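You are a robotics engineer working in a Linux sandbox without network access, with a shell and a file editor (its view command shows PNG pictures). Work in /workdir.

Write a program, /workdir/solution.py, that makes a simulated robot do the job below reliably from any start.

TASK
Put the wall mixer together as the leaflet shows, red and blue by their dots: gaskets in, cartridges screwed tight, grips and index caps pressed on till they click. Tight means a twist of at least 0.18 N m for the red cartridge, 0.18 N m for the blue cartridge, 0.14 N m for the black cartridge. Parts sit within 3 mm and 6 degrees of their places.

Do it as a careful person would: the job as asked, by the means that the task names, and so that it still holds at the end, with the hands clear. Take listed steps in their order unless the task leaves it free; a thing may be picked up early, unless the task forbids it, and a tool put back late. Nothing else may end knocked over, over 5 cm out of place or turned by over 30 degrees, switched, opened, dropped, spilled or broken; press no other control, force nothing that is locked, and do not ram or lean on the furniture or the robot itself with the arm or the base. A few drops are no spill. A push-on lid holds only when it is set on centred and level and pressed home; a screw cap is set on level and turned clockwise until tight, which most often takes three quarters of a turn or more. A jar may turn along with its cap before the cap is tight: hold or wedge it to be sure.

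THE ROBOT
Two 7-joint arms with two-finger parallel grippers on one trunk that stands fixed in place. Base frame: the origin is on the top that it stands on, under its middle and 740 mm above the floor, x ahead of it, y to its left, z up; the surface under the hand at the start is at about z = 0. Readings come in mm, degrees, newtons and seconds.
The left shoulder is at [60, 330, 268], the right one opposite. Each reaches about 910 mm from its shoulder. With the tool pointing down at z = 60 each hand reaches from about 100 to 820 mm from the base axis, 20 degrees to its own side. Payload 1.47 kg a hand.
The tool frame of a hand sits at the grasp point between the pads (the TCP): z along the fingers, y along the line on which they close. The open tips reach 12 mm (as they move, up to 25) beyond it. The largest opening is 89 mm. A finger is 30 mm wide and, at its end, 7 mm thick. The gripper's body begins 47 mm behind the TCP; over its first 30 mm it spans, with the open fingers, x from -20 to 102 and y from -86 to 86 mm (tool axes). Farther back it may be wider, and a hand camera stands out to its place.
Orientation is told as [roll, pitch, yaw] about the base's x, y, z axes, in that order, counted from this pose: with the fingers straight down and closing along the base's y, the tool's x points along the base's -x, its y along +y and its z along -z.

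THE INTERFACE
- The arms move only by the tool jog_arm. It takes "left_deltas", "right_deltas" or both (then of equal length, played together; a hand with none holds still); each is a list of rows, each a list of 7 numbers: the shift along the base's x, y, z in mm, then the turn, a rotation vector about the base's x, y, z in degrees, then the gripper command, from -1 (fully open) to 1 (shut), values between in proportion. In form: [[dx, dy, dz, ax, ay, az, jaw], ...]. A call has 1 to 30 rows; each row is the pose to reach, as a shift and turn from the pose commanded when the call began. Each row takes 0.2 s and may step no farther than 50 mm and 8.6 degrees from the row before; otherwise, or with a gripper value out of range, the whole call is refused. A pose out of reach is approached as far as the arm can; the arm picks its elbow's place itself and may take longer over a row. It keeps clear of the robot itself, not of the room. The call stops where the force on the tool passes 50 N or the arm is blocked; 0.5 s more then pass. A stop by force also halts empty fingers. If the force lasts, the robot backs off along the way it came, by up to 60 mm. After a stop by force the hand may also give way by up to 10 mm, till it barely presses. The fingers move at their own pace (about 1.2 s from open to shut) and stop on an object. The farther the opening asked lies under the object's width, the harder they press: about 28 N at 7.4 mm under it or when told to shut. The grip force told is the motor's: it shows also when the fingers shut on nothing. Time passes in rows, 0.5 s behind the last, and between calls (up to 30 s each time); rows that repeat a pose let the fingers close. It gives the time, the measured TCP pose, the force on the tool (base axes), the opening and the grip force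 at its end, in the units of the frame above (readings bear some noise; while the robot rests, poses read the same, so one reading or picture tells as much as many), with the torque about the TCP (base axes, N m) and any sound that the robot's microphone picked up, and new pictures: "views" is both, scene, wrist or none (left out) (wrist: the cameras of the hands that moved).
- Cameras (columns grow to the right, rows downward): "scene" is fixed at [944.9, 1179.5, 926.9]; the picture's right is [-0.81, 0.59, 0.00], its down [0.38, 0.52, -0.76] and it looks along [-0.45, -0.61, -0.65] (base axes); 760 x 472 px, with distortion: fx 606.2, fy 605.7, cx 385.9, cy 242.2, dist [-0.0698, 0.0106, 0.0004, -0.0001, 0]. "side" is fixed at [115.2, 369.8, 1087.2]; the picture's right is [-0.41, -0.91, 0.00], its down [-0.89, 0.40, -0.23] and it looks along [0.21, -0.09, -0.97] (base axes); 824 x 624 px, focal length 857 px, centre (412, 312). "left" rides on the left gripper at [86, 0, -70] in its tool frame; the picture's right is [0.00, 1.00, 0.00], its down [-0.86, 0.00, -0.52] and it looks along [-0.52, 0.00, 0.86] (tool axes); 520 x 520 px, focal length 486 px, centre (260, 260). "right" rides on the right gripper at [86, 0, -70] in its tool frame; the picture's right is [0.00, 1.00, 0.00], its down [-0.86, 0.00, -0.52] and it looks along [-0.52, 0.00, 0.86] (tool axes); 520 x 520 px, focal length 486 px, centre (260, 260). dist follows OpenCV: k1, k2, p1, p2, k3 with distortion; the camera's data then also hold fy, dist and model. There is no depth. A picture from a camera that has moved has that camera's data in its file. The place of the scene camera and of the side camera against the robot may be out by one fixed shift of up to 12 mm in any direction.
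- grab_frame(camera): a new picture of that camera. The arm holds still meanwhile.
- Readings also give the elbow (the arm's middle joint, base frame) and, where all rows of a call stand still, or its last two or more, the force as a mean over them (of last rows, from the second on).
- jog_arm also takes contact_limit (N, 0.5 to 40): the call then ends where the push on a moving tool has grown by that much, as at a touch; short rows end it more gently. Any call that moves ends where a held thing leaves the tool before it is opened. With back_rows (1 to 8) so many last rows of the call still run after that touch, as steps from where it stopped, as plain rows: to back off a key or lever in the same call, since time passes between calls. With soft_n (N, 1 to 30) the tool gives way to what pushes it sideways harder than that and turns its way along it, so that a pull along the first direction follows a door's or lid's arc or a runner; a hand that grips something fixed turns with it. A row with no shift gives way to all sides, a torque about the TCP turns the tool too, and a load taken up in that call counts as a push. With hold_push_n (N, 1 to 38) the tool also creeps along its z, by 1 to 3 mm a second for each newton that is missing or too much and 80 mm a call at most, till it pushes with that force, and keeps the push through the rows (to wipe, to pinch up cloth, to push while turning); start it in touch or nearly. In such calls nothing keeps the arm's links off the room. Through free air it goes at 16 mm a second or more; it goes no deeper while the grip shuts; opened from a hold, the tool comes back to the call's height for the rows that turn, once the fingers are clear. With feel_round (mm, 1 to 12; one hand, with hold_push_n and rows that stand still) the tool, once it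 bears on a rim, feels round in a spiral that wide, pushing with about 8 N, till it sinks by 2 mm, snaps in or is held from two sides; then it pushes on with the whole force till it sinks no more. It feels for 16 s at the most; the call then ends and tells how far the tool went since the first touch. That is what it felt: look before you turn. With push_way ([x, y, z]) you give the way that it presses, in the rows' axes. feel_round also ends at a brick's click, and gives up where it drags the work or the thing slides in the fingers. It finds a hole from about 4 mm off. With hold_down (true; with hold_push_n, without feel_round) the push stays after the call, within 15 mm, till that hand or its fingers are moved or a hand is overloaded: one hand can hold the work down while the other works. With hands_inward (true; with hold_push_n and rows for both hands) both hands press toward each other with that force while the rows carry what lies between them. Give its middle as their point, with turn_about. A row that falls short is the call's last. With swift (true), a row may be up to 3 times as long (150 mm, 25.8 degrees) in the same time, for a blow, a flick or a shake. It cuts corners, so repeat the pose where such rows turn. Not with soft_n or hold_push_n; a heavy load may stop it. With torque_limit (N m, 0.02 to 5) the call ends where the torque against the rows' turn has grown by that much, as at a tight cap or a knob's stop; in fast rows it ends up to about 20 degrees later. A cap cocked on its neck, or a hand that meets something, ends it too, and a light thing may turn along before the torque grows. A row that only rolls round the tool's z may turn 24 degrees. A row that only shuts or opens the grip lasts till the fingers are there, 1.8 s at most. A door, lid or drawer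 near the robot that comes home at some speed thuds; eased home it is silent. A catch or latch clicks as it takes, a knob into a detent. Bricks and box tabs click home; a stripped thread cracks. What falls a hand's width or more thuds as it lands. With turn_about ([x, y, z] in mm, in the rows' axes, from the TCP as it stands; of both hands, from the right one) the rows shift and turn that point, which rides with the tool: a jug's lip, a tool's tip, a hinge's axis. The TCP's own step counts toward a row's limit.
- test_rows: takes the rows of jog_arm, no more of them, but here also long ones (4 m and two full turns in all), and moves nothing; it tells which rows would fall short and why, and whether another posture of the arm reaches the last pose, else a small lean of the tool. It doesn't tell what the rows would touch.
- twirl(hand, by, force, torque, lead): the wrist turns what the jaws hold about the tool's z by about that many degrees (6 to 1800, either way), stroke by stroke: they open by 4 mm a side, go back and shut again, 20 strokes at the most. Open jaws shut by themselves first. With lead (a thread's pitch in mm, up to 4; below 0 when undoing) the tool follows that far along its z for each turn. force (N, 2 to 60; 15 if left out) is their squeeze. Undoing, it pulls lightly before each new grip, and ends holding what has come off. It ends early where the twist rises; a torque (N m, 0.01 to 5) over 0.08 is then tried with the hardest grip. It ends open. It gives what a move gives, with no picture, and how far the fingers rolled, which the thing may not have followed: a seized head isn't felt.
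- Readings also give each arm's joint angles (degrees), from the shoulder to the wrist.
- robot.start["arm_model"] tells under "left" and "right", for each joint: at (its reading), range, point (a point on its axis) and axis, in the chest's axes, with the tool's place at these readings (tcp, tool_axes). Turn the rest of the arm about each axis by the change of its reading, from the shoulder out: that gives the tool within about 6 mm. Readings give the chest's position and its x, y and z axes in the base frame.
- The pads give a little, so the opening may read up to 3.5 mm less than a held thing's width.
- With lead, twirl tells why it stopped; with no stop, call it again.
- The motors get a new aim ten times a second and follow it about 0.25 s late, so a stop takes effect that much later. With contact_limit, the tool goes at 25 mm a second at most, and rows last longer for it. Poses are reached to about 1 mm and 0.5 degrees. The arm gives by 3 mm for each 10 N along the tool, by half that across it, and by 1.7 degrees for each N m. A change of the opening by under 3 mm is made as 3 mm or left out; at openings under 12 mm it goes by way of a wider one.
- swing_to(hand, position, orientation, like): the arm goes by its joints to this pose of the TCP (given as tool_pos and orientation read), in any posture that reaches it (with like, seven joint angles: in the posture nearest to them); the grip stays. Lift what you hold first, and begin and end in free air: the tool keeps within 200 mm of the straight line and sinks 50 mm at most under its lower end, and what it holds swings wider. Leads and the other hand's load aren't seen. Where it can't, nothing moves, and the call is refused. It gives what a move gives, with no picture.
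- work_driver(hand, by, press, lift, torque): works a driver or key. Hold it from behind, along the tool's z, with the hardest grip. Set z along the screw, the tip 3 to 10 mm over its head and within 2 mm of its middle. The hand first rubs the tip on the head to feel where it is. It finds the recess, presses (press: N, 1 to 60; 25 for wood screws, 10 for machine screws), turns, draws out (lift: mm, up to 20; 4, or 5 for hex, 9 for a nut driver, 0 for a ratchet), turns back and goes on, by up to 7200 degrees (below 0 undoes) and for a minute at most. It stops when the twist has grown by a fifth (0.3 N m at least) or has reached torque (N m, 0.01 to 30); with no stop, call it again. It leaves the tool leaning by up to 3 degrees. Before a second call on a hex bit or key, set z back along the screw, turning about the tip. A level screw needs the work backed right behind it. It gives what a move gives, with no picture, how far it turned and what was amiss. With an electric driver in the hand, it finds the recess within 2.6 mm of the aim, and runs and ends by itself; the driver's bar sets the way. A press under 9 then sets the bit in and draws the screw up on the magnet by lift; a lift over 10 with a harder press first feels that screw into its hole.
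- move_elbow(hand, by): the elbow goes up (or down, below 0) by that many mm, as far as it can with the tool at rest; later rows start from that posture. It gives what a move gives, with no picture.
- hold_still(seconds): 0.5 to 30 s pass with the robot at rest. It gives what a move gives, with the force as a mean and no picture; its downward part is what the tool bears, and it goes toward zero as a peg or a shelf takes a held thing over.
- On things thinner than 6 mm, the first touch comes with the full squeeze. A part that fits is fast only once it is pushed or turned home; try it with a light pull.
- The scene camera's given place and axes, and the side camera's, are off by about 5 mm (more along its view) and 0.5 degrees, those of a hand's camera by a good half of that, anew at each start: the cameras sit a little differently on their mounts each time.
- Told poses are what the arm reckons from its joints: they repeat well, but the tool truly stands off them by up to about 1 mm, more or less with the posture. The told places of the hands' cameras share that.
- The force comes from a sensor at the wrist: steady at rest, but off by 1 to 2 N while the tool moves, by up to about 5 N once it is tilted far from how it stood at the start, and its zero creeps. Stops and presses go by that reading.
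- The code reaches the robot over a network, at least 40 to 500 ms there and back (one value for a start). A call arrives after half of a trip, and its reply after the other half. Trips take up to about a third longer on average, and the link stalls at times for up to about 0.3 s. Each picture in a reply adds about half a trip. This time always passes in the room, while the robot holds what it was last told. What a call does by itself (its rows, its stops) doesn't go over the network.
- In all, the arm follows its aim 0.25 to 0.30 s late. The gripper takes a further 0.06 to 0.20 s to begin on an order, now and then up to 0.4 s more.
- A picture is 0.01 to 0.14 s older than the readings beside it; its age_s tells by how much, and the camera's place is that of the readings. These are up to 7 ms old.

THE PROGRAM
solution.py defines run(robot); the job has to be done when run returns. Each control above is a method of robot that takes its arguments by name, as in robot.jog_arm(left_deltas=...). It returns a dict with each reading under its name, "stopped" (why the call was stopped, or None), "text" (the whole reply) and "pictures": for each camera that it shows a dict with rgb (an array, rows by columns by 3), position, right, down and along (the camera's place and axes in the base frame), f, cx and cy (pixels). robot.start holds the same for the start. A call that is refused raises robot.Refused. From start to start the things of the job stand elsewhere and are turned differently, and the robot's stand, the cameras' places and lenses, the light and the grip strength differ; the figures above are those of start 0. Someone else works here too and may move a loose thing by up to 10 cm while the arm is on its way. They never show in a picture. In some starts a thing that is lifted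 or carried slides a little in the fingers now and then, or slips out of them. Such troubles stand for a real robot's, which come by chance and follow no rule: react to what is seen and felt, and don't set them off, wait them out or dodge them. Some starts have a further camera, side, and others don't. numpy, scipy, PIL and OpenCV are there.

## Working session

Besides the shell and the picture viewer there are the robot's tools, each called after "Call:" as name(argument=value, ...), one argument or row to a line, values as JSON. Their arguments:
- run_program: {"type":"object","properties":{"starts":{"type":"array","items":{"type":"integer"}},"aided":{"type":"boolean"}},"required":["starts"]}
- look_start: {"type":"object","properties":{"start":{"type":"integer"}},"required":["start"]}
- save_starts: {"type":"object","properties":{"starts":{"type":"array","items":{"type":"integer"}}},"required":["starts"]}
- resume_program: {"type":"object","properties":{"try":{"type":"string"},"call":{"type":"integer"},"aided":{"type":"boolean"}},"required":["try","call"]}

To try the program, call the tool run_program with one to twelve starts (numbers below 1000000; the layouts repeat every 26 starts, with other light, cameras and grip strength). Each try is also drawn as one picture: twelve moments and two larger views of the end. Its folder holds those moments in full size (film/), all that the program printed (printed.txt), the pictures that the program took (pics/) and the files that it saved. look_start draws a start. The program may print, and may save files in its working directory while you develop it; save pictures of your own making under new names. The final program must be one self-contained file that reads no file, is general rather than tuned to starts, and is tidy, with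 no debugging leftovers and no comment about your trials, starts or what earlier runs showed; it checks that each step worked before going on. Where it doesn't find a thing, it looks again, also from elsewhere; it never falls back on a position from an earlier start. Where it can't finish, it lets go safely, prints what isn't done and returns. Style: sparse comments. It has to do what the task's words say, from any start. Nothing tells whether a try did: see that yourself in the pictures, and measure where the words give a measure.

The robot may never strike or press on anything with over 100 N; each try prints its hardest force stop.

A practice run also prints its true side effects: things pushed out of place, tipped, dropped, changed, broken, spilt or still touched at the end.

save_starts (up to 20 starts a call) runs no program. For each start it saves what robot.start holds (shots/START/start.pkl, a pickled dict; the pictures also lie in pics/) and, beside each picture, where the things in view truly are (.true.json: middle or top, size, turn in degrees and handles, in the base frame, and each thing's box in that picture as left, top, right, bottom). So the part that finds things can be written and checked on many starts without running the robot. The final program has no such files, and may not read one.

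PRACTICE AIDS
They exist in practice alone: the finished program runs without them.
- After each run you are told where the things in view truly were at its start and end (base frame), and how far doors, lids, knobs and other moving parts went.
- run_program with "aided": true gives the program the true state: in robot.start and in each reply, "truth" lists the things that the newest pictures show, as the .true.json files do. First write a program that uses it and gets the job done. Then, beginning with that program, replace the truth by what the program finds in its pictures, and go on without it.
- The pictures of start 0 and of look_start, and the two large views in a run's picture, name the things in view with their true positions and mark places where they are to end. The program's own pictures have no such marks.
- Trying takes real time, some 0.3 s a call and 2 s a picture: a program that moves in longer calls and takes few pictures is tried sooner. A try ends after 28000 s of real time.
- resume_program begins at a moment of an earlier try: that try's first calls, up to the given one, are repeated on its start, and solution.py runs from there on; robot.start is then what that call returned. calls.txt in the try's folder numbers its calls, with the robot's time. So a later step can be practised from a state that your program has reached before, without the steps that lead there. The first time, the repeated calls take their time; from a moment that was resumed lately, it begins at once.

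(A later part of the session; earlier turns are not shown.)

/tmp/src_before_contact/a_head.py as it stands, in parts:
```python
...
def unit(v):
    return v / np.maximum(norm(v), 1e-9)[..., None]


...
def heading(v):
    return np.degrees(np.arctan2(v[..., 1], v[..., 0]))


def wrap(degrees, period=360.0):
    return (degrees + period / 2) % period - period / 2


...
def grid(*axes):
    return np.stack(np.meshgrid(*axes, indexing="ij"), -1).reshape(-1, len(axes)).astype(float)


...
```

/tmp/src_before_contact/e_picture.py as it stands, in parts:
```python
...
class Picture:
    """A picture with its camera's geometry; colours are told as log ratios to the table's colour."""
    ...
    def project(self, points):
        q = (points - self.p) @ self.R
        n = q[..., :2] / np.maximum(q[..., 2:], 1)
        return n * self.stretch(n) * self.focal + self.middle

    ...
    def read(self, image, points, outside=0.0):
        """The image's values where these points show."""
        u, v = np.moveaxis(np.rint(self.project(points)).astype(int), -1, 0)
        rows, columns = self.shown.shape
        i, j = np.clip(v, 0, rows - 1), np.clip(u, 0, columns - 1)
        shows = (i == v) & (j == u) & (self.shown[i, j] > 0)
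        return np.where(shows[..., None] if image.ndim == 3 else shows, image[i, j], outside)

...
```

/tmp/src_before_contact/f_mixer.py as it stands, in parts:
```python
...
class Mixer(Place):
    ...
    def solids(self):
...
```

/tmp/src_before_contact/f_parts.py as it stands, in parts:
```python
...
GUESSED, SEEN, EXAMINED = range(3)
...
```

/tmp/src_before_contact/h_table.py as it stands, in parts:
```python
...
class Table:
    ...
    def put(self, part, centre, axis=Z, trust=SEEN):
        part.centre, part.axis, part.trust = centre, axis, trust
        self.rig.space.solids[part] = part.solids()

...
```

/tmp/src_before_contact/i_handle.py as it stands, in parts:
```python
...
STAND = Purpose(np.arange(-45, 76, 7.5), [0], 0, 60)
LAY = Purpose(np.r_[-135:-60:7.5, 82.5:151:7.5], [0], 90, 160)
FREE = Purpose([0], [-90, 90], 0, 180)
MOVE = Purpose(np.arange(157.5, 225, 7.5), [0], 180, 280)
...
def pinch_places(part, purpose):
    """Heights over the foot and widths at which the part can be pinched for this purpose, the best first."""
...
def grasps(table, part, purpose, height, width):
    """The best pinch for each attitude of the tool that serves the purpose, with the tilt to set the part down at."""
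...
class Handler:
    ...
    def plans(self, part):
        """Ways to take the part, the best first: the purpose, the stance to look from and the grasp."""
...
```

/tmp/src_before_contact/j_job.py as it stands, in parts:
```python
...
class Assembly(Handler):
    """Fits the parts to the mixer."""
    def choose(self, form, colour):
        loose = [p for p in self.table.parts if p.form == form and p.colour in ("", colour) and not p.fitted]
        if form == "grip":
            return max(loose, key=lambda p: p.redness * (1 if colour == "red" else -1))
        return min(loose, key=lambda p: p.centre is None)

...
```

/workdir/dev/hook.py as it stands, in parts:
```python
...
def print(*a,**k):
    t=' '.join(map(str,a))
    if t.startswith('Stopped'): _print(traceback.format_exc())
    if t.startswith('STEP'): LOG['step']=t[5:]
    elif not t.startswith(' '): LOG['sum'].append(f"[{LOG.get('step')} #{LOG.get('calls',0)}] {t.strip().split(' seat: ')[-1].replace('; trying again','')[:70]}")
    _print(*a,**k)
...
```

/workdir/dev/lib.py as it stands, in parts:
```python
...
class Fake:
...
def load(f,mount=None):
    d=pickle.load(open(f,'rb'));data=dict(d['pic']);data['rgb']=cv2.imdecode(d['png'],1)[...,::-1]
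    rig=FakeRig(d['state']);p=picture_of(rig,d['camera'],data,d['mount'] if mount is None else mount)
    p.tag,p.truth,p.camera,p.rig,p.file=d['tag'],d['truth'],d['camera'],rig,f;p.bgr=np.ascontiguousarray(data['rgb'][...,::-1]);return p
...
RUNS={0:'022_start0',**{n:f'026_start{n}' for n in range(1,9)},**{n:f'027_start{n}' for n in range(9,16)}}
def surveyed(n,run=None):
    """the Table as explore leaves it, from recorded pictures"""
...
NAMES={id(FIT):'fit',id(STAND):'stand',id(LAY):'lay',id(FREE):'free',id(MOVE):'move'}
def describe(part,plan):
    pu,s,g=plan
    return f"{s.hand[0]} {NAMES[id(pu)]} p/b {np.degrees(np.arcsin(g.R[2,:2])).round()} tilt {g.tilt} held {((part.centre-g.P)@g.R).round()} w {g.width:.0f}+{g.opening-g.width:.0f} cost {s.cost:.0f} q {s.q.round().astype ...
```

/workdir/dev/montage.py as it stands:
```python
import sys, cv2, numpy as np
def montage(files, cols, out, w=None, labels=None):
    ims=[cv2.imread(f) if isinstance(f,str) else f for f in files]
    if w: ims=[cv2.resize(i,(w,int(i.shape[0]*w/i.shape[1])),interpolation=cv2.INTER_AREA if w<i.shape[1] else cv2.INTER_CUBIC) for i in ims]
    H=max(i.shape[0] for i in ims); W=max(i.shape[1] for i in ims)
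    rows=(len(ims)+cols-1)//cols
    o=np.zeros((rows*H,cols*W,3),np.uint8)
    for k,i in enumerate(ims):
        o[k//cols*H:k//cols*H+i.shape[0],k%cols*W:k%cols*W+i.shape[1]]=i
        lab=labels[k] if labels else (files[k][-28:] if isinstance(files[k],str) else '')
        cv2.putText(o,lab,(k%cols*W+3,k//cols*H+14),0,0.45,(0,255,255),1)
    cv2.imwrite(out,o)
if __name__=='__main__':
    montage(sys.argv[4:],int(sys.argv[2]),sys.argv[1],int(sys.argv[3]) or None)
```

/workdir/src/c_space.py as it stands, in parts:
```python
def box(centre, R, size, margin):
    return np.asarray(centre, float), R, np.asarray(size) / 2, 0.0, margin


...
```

View /workdir/tmp/m.png

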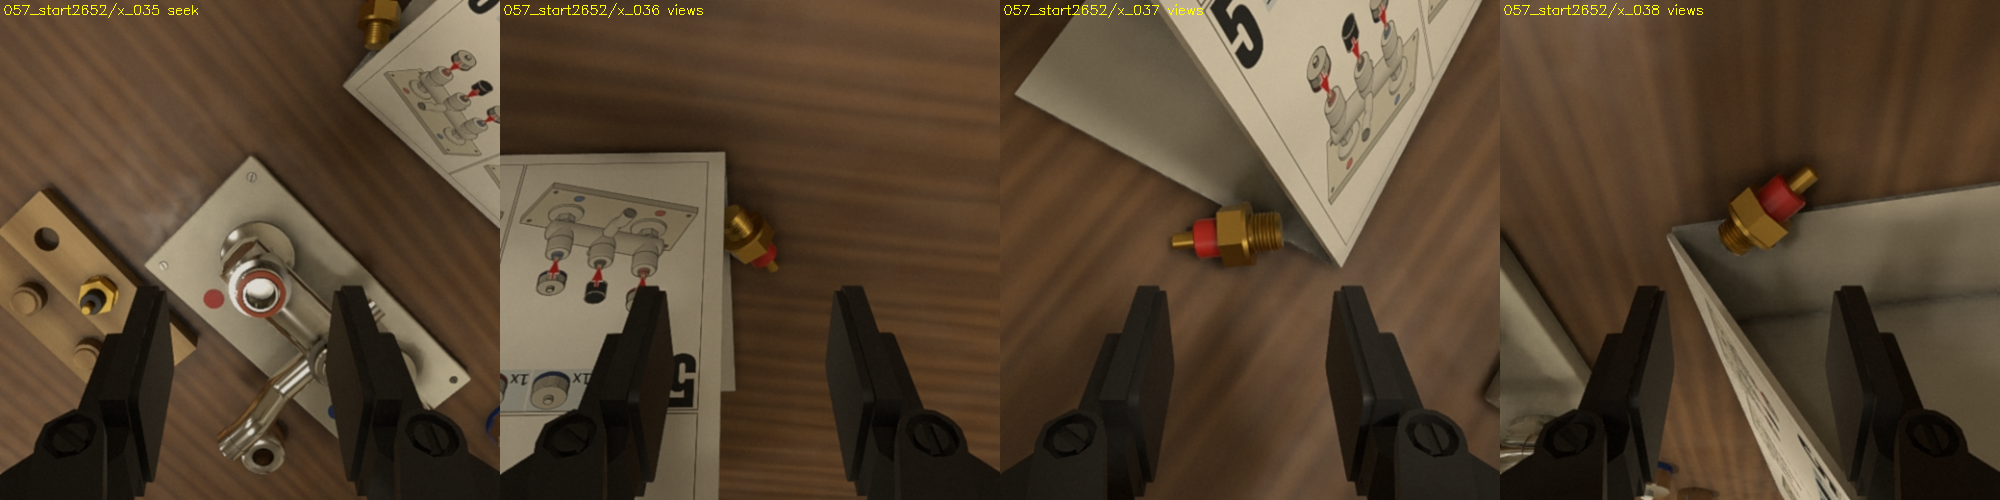

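```bash
cd /workdir && cat dev/hook.py && cat src/f_parts.py | sed -n 1,110p && cat > dev/t_roll.py <<'E'
import glob,re,collections
out=collections.defaultdict(list)
for f in sorted(glob.glob('/workdir/runs/*/printed.txt')):
    L=open(f).read().splitlines();wait=False
    for l in L:
        if 'slipped out' in l and 'SUMMARY' not in l: wait=True
        m=re.search(r'put examine (.*?) \[(.*?)\] \[(.*?)\] moved ([\d.]+)',l)
        if m and wait: out[m[1].split()[-1]].append(round(float(m[4])));wait=False
for k,v in out.items(): print(k,sorted(v))
E
python3 dev/t_roll.py
```

```text
import pickle,time,sys,traceback
LOG={'n':0,'last':[],'sum':[]}
_picture_of=picture_of
def picture_of(rig,camera,data,mount=np.zeros(6)):
    d={k:v for k,v in data.items() if k!='rgb'}
    f=sys._getframe(1);names=[];held=None
    while f:
        names.append(f.f_code.co_name);me=f.f_locals.get('self')
        if isinstance(me,Handler) and me.part: held=(me.part.form,me.part.colour,me.centre,me.axis)
        if isinstance(me,Table): LOG['table']=me
        f=f.f_back
    tag=[n for n in names if n not in('snap','look','<listcomp>')][0];m=LOG['table'].mixer
    pickle.dump({'pic':d,'png':cv2.imencode('.png',data['rgb'][...,::-1])[1],'camera':camera,'mount':mount,'tag':tag,'truth':LOG['last'],'held':held,'mixer':m and (*m.p[:2],m.yaw),'step':LOG.get('step'),'state':{k:v for k,v in rig.now.items() if k not in('pictures','truth','text')}},open(f"x_{LOG['n']:03d}.pkl",'wb'))
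    info=''
    if held and LOG['last']:
        p,R=rig.pose(camera);c=p+R@held[2];t=min(LOG['last'],key=lambda t:norm(c-t['centre']))
        info=f"true {t['name']} off {((t['centre']-c)@R).round(1)} tilt {t['tilt']}"
    if tag=='centre_gasket' and LOG['last']:
        col=LOG['step'].split()[-2];c=m.seat(col,0)
        info=' '.join(f"{t['name']} {(t['centre']-c).round(1)} t{t['tilt']};" for t in LOG['last'] if norm((t['centre']-c)[:2])<30)
    print('   pic',LOG['n'],tag,info);LOG['n']+=1
    return _picture_of(rig,camera,data,mount)
_put=Table.put
def put(self,part,centre,axis=Z,trust=SEEN):
    old=part.centre;_put(self,part,centre,axis,trust);info=''
    if LOG['last'] and sys._getframe(1).f_code.co_name in('confirm','examine'):
        t=min(LOG['last'],key=lambda t:norm(centre-t['centre']));info=f"true {t['name']} off {(t['centre']-centre).round(1)} tilt {t['tilt']}"
    print('   put',sys._getframe(1).f_code.co_name,part.name,centre.round(1),axis.round(2),'new' if old is None else 'moved %.1f'%norm(centre-old),info)
Table.put=put
_approach=Handler.approach
def approach(self,part):
    t=time.process_time();purpose,g=_approach(self,part)
    if g: print('   PLAN',self.hand,{id(FIT):'fit',id(STAND):'stand',id(LAY):'lay',id(FREE):'free',id(MOVE):'move'}[id(purpose)],'pitch,bank',np.degrees(np.arcsin(g.R[2,:2])).round(),'tilt',g.tilt,'held',((part.centre-g.P)@g.R).round(1),'spare %.0f cost %.0f red %.0f cpu %.1f'%(g.opening-g.width,g.cost,part.redness,time.process_time()-t))
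    else: print('unconfirmed',part.name)
    return purpose,g
Handler.approach=approach
def _steps(name):
    f=getattr(Assembly,name)
    def g(self,part,colour,*a):
        key=(part.form,colour);LOG['try']=LOG.get('try',0)+1 if LOG.get('key')==key else 0;LOG['key']=key
        print('STEP',part.form,colour,LOG['try']);return f(self,part,colour,*a)
    setattr(Assembly,name,g)
_steps('bring');_steps('recover')
_feel_top=Assembly.feel_top
def feel_top(self,part,colour):
    r=_feel_top(self,part,colour);print('   TOP %.1f'%r,part.form);return r
Assembly.feel_top=feel_top
_make_out=Part.make_out
def make_out(self,pictures,guess):
    r=_make_out(self,pictures,guess);print('   EXAMINE',self.name,guess.round(),'%.2f'%r.score,r.centre.round(1),r.axis.round(2));return r
Part.make_out=make_out
class Spy:
    def __init__(s,r): s.r=r;s.start=r.start;s.Refused=r.Refused;LOG['last']=r.start.get('truth',[])
    def __getattr__(s,name):
        f=getattr(s.r,name)
        def g(**k):
            LOG['calls']=LOG.get('calls',0)+1
            try: r=f(**k)
            except s.Refused as e: LOG['calls']-=1;print('   !! REFUSED',name,str(e)[:200],{a:np.round(b).tolist() for a,b in k.items() if a in('position','like')});raise
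            if name=='grab_frame': LOG['last']=r.get('truth',[]);return r
            h=k.get('hand') or ('left' if 'left_deltas' in k else 'right')
            extra=[l[:200].replace('stopped: the force on the tool changed by as much as was asked','TOUCH').split('; the commanded')[0] for l in r['text'].split('\n') if not l.startswith(('left_','right_','chest','time_s','stops so far','head pan')) and 'joints allow' not in l]
            o={a:b for a,b in k.items() if a not in('hand','position','orientation','like') and 'deltas' not in a}
            dq=f" dq {np.abs(np.array(k['like'])-r[h+'_joint angles']).max():.0f}" if 'like' in k else ''
            LOG['t']=r['time_s']
            print(f"   #{LOG['calls']} {r['time_s']:.0f} {name[:5]} {h[0]}",r[h+'_tool_pos'],np.round(r[h+'_orientation']).astype(int).tolist(),*(('q',np.round(r[h+'_joint angles']).astype(int).tolist(),dq) if name!='jog_arm' else ()),'F',r[h+'_ft_force'],'w',r[h+'_grip_width'],r[h+'_gripper_force'],o or '',extra or '')
            return r
        return g
_print=print
def print(*a,**k):
    t=' '.join(map(str,a))
    if t.startswith('Stopped'): _print(traceback.format_exc())
    if t.startswith('STEP'): LOG['step']=t[5:]
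    elif not t.startswith(' '): LOG['sum'].append(f"[{LOG.get('step')} #{LOG.get('calls',0)}] {t.strip().split(' seat: ')[-1].replace('; trying again','')[:70]}")
    _print(*a,**k)
_run=run
def run(robot):
    try: _run(Spy(robot))
    except Exception: _print(traceback.format_exc());LOG['sum'].append('EXC '+traceback.format_exc()[-200:])
    _print(' '*2500);_print('SUMMARY t=%.0f cpu=%.0f'%(LOG.get('t',0),time.process_time()),' | '.join(LOG['sum'])[:1100])


# Parts

CHROME, GLOSS, PAINT = (BRIGHT, PLAIN), (BLACK, DARK), None
# Outlines from the foot up: height, radius and the surface that leads there. A surface that mirrors
# looks different where it shows the ceiling and where it shows the table.
OUTLINES = {
    "gasket": [(0, 12.5, FIBRE), (0, 15.8, FIBRE), (4, 15.8, FIBRE), (4, 12.5, FIBRE), (0, 12.5, FIBRE)],
    "cartridge": [(0, 0, BRASS), (0, 6.8, BRASS), (2, 8.8, BRASS), (14, 8.8, BRASS), (14, 15, BRASS), (16, 15, BRASS),
                  (27.2, 13.6, BRASS), (27.2, 8.9, BRASS), (39, 8.9, PAINT), (40, 8, PAINT), (40, 3.9, PAINT),
                  (51.8, 3.8, BRASS), (52, 0, BRASS)],
    "sleeve": [(0, 0, HOLLOW), (0, 18, HOLLOW), (0, 20.4, CHROME), (29, 19.6, CHROME), (31, 9.8, CHROME),
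               (31, 0, DARK)],
    "grip": [(0, 0, DARK), (0, 4, DARK), (0, 22.5, CHROME), (6, 22.5, TINT), (22, 21.9, CHROME), (24, 6.1, CHROME),
             (30, 6.1, BRIGHT), (30, 0, BRIGHT)],
    "diverter grip": [(0, 0, GLOSS), (0, 17, GLOSS), (26.5, 16.5, GLOSS), (28, 0, GLOSS)],
    "cap": [(0, 0, PAINT), (0, 10.5, PAINT), (8, 10.5, PAINT), (10, 9, PAINT), (10.5, 0, PAINT)],
}
PAINTS = {"red": RED, "blue": BLUE, "black": BLACK, "": PLAIN}
# Height and radius of the hole that tells the two ends of a part apart.
BORES = {"sleeve": (31, 9.8), "diverter grip": (0, 4), "cap": (0, 6.5)}
LYING = turn(Z, np.arange(0, 360, 20)) @ turn(Y, 100) @ Z
RESTING = np.vstack([Z, -Z, ring(18)])
TUMBLED = np.vstack([RESTING] + [turn(Z, np.arange(0, 360, step)) @ turn(Y, 90 + side * slope) @ Z
                                 for slope, step in ((22, 24), (45, 30), (68, 60)) for side in (-1, 1)])
GUESSED, SEEN, EXAMINED = range(3)
Sighting = collections.namedtuple("Sighting", "score centre axis")


class Part:
    """A round part: its look, and where its centre and axis are thought to be."""

    def __init__(self, form, colour=""):
        self.form, self.colour, self.name = form, colour, f"{colour} {form}".strip()
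        heights, self.radii = np.array([row[:2] for row in OUTLINES[form]], float).T
        self.length, self.radius = heights.max(), self.radii.max()
        self.heights = heights - self.length / 2 + 0.01 * np.arange(len(heights))
        self.surfaces = np.array([np.broadcast_to(PAINTS[colour] if row[2] is PAINT else row[2], 2)
                                  for row in OUTLINES[form][1:]])
        self.surface = {"gasket": FIBRE, "cartridge": BRASS, "sleeve": BRIGHT, "grip": BRIGHT}.get(form, PAINTS[colour])
        self.centre, self.axis, self.redness = None, Z, 0.0
        self.trust, self.fitted = GUESSED, None
        self.missed, self.former_places = [], []

    def foot(self):
        return self.centre - self.axis * self.length / 2

    def upright(self):
        return bool(self.axis[2] > 0.995)

    def solids(self):
        pieces = [(0, self.length, self.radius)]
        if self.form == "cartridge":
            pieces = [(0, 14, 9), (14, 28, 15), (28, 52, 9)]
        return [cylinder(self.foot() + low * self.axis, self.axis, r, high - low, 1.5) for low, high, r in pieces]

    def depth_below(self, axis):
        """How far the part reaches below its centre."""
        return np.max(self.radii * norm(axis[..., None, :2]) - self.heights * axis[..., 2:], -1)

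    def resting(self, centre, axis):
        """The pose that the part takes on the table when it is let go in this one."""
        axes = unit(axis + np.outer(np.arange(-0.2, 0.21, 0.02), Z))
        axis = Z if axis[2] > 0.995 else axes[self.depth_below(axes).argmin()]
        return at_height(centre, self.depth_below(axis)), axis

    def shows(self, picture, centre):
        return picture.read(picture.shown, centre + self.radius * ring(12)).mean() > 0.55

    def cast(self, centre, axis, eye, targets):
        """The surfaces that the eye sees along its rays through the targets, and how far behind these they lie."""
        frame, h, r = frame_along(axis), self.heights[:, None], self.radii[:, None]
        o, d = (targets - centre) @ frame, unit(targets - eye) @ frame
        rise = np.diff(h, axis=0)
        slope = np.diff(r, axis=0) / rise
        ro, rd = r[:-1] + slope * (o[:, 2] - h[:-1]), slope * d[:, 2]
        a, b, c = [(i[:, :2] * j[:, :2]).sum(1) - k for i, j, k in ((d, d, rd * rd), (o, d, ro * rd), (o, o, ro * ro))]
        with np.errstate(invalid="ignore", divide="ignore"):
            t = (np.multiply.outer([-1, 1], np.sqrt(b * b - a * c)) - b) / a
            t = np.where(np.abs((o[:, 2] + t * d[:, 2] - h[:-1]) / rise - 0.5) <= 0.5, t, 999).min(0)
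        piece, depth = t.argmin(0), t.min(0)
        normal = unit(np.c_[unit((o + depth[:, None] * d)[:, :2]), -slope[piece]])
        downward = (d - 2 * normal * (d * normal).sum(1, keepdims=True)) @ frame[2] < 0.1
        return np.where(depth < 999, self.surfaces[piece, 1 * downward], PLAIN), depth

    def outline(self, centre, axis, picture):
        """Points on the edges that show, with their tangents and the surfaces at their two sides."""
        eye = picture.p
        spokes, side = ring(48) @ frame_along(axis).T, unit(np.cross(axis, centre - eye))
        points = [centre + h * axis + r * spokes[::1 if r > 9.5 else 2] for h, r in zip(self.heights, self.radii) if r]
        tangents = [np.cross(axis, rim - centre) for rim in points]
        for i in np.flatnonzero(np.diff(self.heights) > 5):
            h = np.arange(self.heights[i] + 1.5, self.heights[i + 1] - 1, 1.5)[:, None]
            r = np.interp(h, self.heights[i:i + 2], self.radii[i:i + 2])
            points += [centre + h * axis + r * side, centre + h * axis - r * side]
            tangents.append(np.tile(axis, (2 * len(h), 1)))
        points, tangents = np.vstack(points), unit(np.vstack(tangents))
        across = np.cross(unit(points - eye), tangents)
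        (first, a), (second, b) = [self.cast(centre, axis, eye, points + s * unit(across)) for s in (-0.15, 0.15)]
        contrast = (first != second) | picture.cluttered & (np.abs(a - b) > 99)
        keep = contrast & (np.minimum(a, b) > -3) & (norm(across) > 0.3)
        return points[keep], tangents[keep], None if picture.cluttered else (first[keep], second[keep])

    def match(self, picture, guess, axes, reach, level=None):
        """The best Sighting near the guess with one of these axes, resting on the level if one is given."""
        view = frame_along(unit(guess - picture.p))
        half = int(np.hypot(self.heights, self.radii).max()) + 6

        def plane(n):
cartridge [0, 3, 3, 5, 8, 10, 10, 11, 12, 14, 17, 26, 34, 34, 35, 35, 37, 39, 42, 44, 44, 47, 51, 53, 56, 56, 57, 67, 68, 79, 80, 96, 119, 223]
gasket [0, 1, 1, 2, 6, 6, 6, 6, 6, 7, 7, 7, 7, 22, 29, 198, 366, 429]
sleeve [8, 11, 12, 23, 32, 40, 82, 85, 89, 91, 96, 105, 113, 125, 250]
cap [42, 61, 71]
grip [2, 8, 12, 12, 24, 27, 56, 133, 157]
```

```bash
cd /workdir && cat > dev/t_leaf.py <<'E'
from lib import *
errs=[]
for n in range(16):
    T=surveyed(n);s=T.rig.space.solids['leaflet'][2]
    tr=[t for f in sorted(glob.glob(f'/workdir/runs/{RUNS[n]}/x_*.pkl'))[:14] for t in pickle.load(open(f,'rb'))['truth'] if 'leaflet' in t['name']]
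    if tr: print(n,((tr[0]['centre']-s[0])@s[1]).round(1),round(wrap(tr[0]['yaw']-heading(s[1][:,0])),1),tr[0].get('size'),'rel mixer',((s[0]-T.mixer.p)@T.mixer.R).round(),round(wrap(tr[0]['yaw']-T.mixer.yaw)))
T=surveyed(0,'057_start2652');rig=T.rig;A=Assembly(T);part=A.choose('cartridge','red');A.fitters=['left']
T.put(part,np.array([628.5,214.8,13.6]),unit(np.array([0.98,-0.11,-0.18])),EXAMINED)
L=rig.space.solids['leaflet'];print('rel',(part.centre-L[2][0])@L[2][1],part.axis@L[2][1])
for m in (12,8,5,3,0):
    rig.space.solids['leaflet']=[(*s[:4],min(s[4],m)) for s in L[:2]]+[box(L[2][0],L[2][1],[420,193,6],min(m/3,4))]
    plan=next(A.plans(part),None);print(m,plan and describe(part,plan),[(NAMES[id(pu)],pl,np.isfinite(grasps(T,part,pu,*pl).cost).sum()) for pu in (STAND,LAY,FREE,MOVE) for pl in pinch_places(part,pu) if np.isfinite(grasps(T,part,pu,*pl).cost).any()])
E
./py dev/t_leaf.py
```

```text
0 [  0.6   1.1 133. ] 0.2 [420.0, 193.0, 265.0] rel mixer [ 72. 265.   0.] 6
1 [ -1.9  -0.  133. ] -0.1 [420.0, 193.0, 265.0] rel mixer [ 79. 277.   0.] 6
2 [ -1.8   0.9 133. ] -0.1 [420.0, 193.0, 265.0] rel mixer [-119.  231.    0.] 16
3 [  1.6   0.9 133. ] -0.6 [420.0, 193.0, 265.0] rel mixer [ 42. 225.   0.] -2
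4 [ -0.8   3.1 133. ] 0.5 [420.0, 193.0, 265.0] rel mixer [-104.  284.    0.] -9
5 [  0.7  -0.3 133. ] 0.4 [420.0, 193.0, 265.0] rel mixer [ 25. 291.   0.] 9
6 [ -1.8  -0.  133. ] 0.2 [420.0, 193.0, 265.0] rel mixer [ 83. 282.   0.] -12
7 [  1.8   1.5 133. ] -0.3 [420.0, 193.0, 265.0] rel mixer [-69. 266.   0.] -11
8 [  2.6   0.  133. ] 0.2 [420.0, 193.0, 265.0] rel mixer [-72. 298.   0.] 11
9 [ -0.9   2.6 133. ] 0.1 [420.0, 193.0, 265.0] rel mixer [137. 263.   0.] 0
10 [  0.5   0.7 133. ] -0.4 [420.0, 193.0, 265.0] rel mixer [-77. 263.   0.] 14
11 [ -1.3   0.2 133. ] 0.2 [420.0, 193.0, 265.0] rel mixer [ -7. 284.   0.] -10
12 [ -1.2   2.1 133. ] 0.6 [420.0, 193.0, 265.0] rel mixer [ 60. 240.   0.] -10
13 [  0.2   1.4 133. ] 0.0 [420.0, 193.0, 265.0] rel mixer [ 33. 240.   0.] -3
14 [ -1.3   0.6 133. ] -0.0 [420.0, 193.0, 265.0] rel mixer [-29. 283.   0.] -3
15 [ -0.4   0.7 133. ] -0.4 [420.0, 193.0, 265.0] rel mixer [ 66. 276.   0.] 2
rel [-226.57  -41.28   13.6 ] [-0.53  0.83 -0.18]
12 None []
8 None []
5 None []
3 None []
0 None []
```

```bash
cd /workdir && grep -h "PLAN" runs/*/printed.txt | wc -l; cat > dev/t_leaf2.py <<'E'
from lib import *
T=surveyed(0,'057_start2652');rig=T.rig;A=Assembly(T);part=A.choose('cartridge','red');A.fitters=['left']
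T.put(part,np.array([628.5,214.8,13.6]),unit(np.array([0.98,-0.11,-0.18])),EXAMINED)
L=rig.space.solids['leaflet']
def rep(tag):
    plan=next(A.plans(part),None);print(tag,plan and describe(part,plan),[(NAMES[id(pu)],pl[0],int(np.isfinite(grasps(T,part,pu,*pl).cost).sum())) for pu in (STAND,LAY,FREE,MOVE) for pl in pinch_places(part,pu) if np.isfinite(grasps(T,part,pu,*pl).cost).any()])
rig.space.solids['leaflet']=[];rep('none')
for i in range(3): rig.space.solids['leaflet']=[L[i]];rep(i)
for i in range(3): rig.space.solids['leaflet']=[(*L[i][:4],0)];rep(i)
E
./py dev/t_leaf2.py; cat > dev/t_leaf3.py <<'E'
from lib import *
ims=[]
for n in range(16):
    T=surveyed(n);st=Fake(n).start
    for cam in ('scene','side'):
        if cam not in st['pictures']: continue
        p=Picture(st['pictures'][cam]);L=T.rig.space.solids['leaflet'];c=L[2][0]+100*Z;v=unit(p.p-c)@L[2][1]
        px=p.project(c)
        if v[1]>-0.35 and 30<px[0]<p.middle[0]*2-30 and 30<px[1]<p.middle[1]*2-30:
            z=2;im=cv2.resize(np.ascontiguousarray(st['pictures'][cam]['rgb'][...,::-1]),None,fx=z,fy=z)
            for s in L[1:2]:
                C=s[0]+(grid([-1,1],[-1,1],[-1,1])*s[2])@s[1].T
                for a,b in itertools.combinations(range(8),2):
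                    if bin(a^b).count('1')==1: cv2.line(im,tuple(np.int32((p.project(C[a])+.5)*z)),tuple(np.int32((p.project(C[b])+.5)*z)),(0,255,0),1)
            im=cv2.copyMakeBorder(im,400,400,400,400,0);m=np.int32(px*z);h=300
            ims.append(cv2.resize(im[m[1]+400-h:m[1]+400+h,m[0]+400-h:m[0]+400+h],(500,500)));print(n,cam,v.round(2))
ims=(ims+[ims[0]*0]*8)[:8]
cv2.imwrite('/workdir/tmp/m.png',np.vstack([np.hstack(ims[:4]),np.hstack(ims[4:])]))
E
./py dev/t_leaf3.py
```

```text
1935
none l lay p/b [-3.  0.] tilt 7.5 held [ 5. -0. 14.] w 30+14 cost 144 q [11 31  0 96  0 56  5] [('stand', np.float64(20.640878771829016), 8), ('lay', np.float64(20.640878771829016), 60), ('lay', 34, 2), ('lay', 7, 51), ('free', np.float64(26.0), 16), ('move', np.float64(20.640878771829016), 10), ('move', 7, 1)]
0 None [('stand', np.float64(20.640878771829016), 4), ('lay', np.float64(20.640878771829016), 2)]
1 l lay p/b [20.  0.] tilt 30.0 held [ 5.  0. 20.] w 30+8 cost 176 q [ 14  15  -2 129  -5  16  10] [('lay', np.float64(20.640878771829016), 27), ('lay', 7, 22), ('free', np.float64(26.0), 4), ('move', np.float64(20.640878771829016), 9), ('move', 7, 1)]
2 l lay p/b [-3.  0.] tilt 7.5 held [ 5. -0. 21.] w 30+14 cost 169 q [11 30  0 96  0 57  5] [('stand', np.float64(20.640878771829016), 3), ('lay', np.float64(20.640878771829016), 40), ('lay', 34, 2), ('lay', 7, 36), ('free', np.float64(26.0), 16), ('move', np.float64(20.640878771829016), 6), ('move', 7, 1)]
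0 l lay p/b [ 25. -15.] tilt 15.0 held [-16.  -0.  19.] w 30+14 cost 220 q [ 13  67 -29  38  37 107 169] [('stand', np.float64(20.640878771829016), 8), ('lay', np.float64(20.640878771829016), 4)]
1 l lay p/b [12.  0.] tilt 22.5 held [ 5.  0. 20.] w 30+14 cost 151 q [ 13  19  -1 119  -2  30   7] [('lay', np.float64(20.640878771829016), 34), ('lay', 7, 27), ('free', np.float64(26.0), 4), ('move', np.float64(20.640878771829016), 10), ('move', 7, 1)]
2 l lay p/b [-3.  0.] tilt 7.5 held [ 5. -0. 18.] w 30+14 cost 158 q [11 31  0 96  0 56  5] [('stand', np.float64(20.640878771829016), 8), ('lay', np.float64(20.640878771829016), 60), ('lay', 34, 2), ('lay', 7, 51), ('free', np.float64(26.0), 16), ('move', np.float64(20.640878771829016), 10), ('move', 7, 1)]
0 scene [-0.79 -0.27  0.55]
1 side [-0.19 -0.21  0.96]
3 side [-0.12 -0.31  0.94]
4 side [0.16 0.05 0.99]
5 side [-0.08 -0.18  0.98]
6 scene [0.58 0.12 0.8 ]
7 side [-0.09 -0.08  0.99]
8 side [ 0.06 -0.27  0.96]
9 scene [0.71 0.01 0.71]
10 scene [-0.67 -0.05  0.74]
11 side [ 0.06 -0.25  0.97]
12 side [-0.19 -0.34  0.92]
13 scene [ 0.75 -0.07  0.66]
15 side [-0.2  -0.19  0.96]
```

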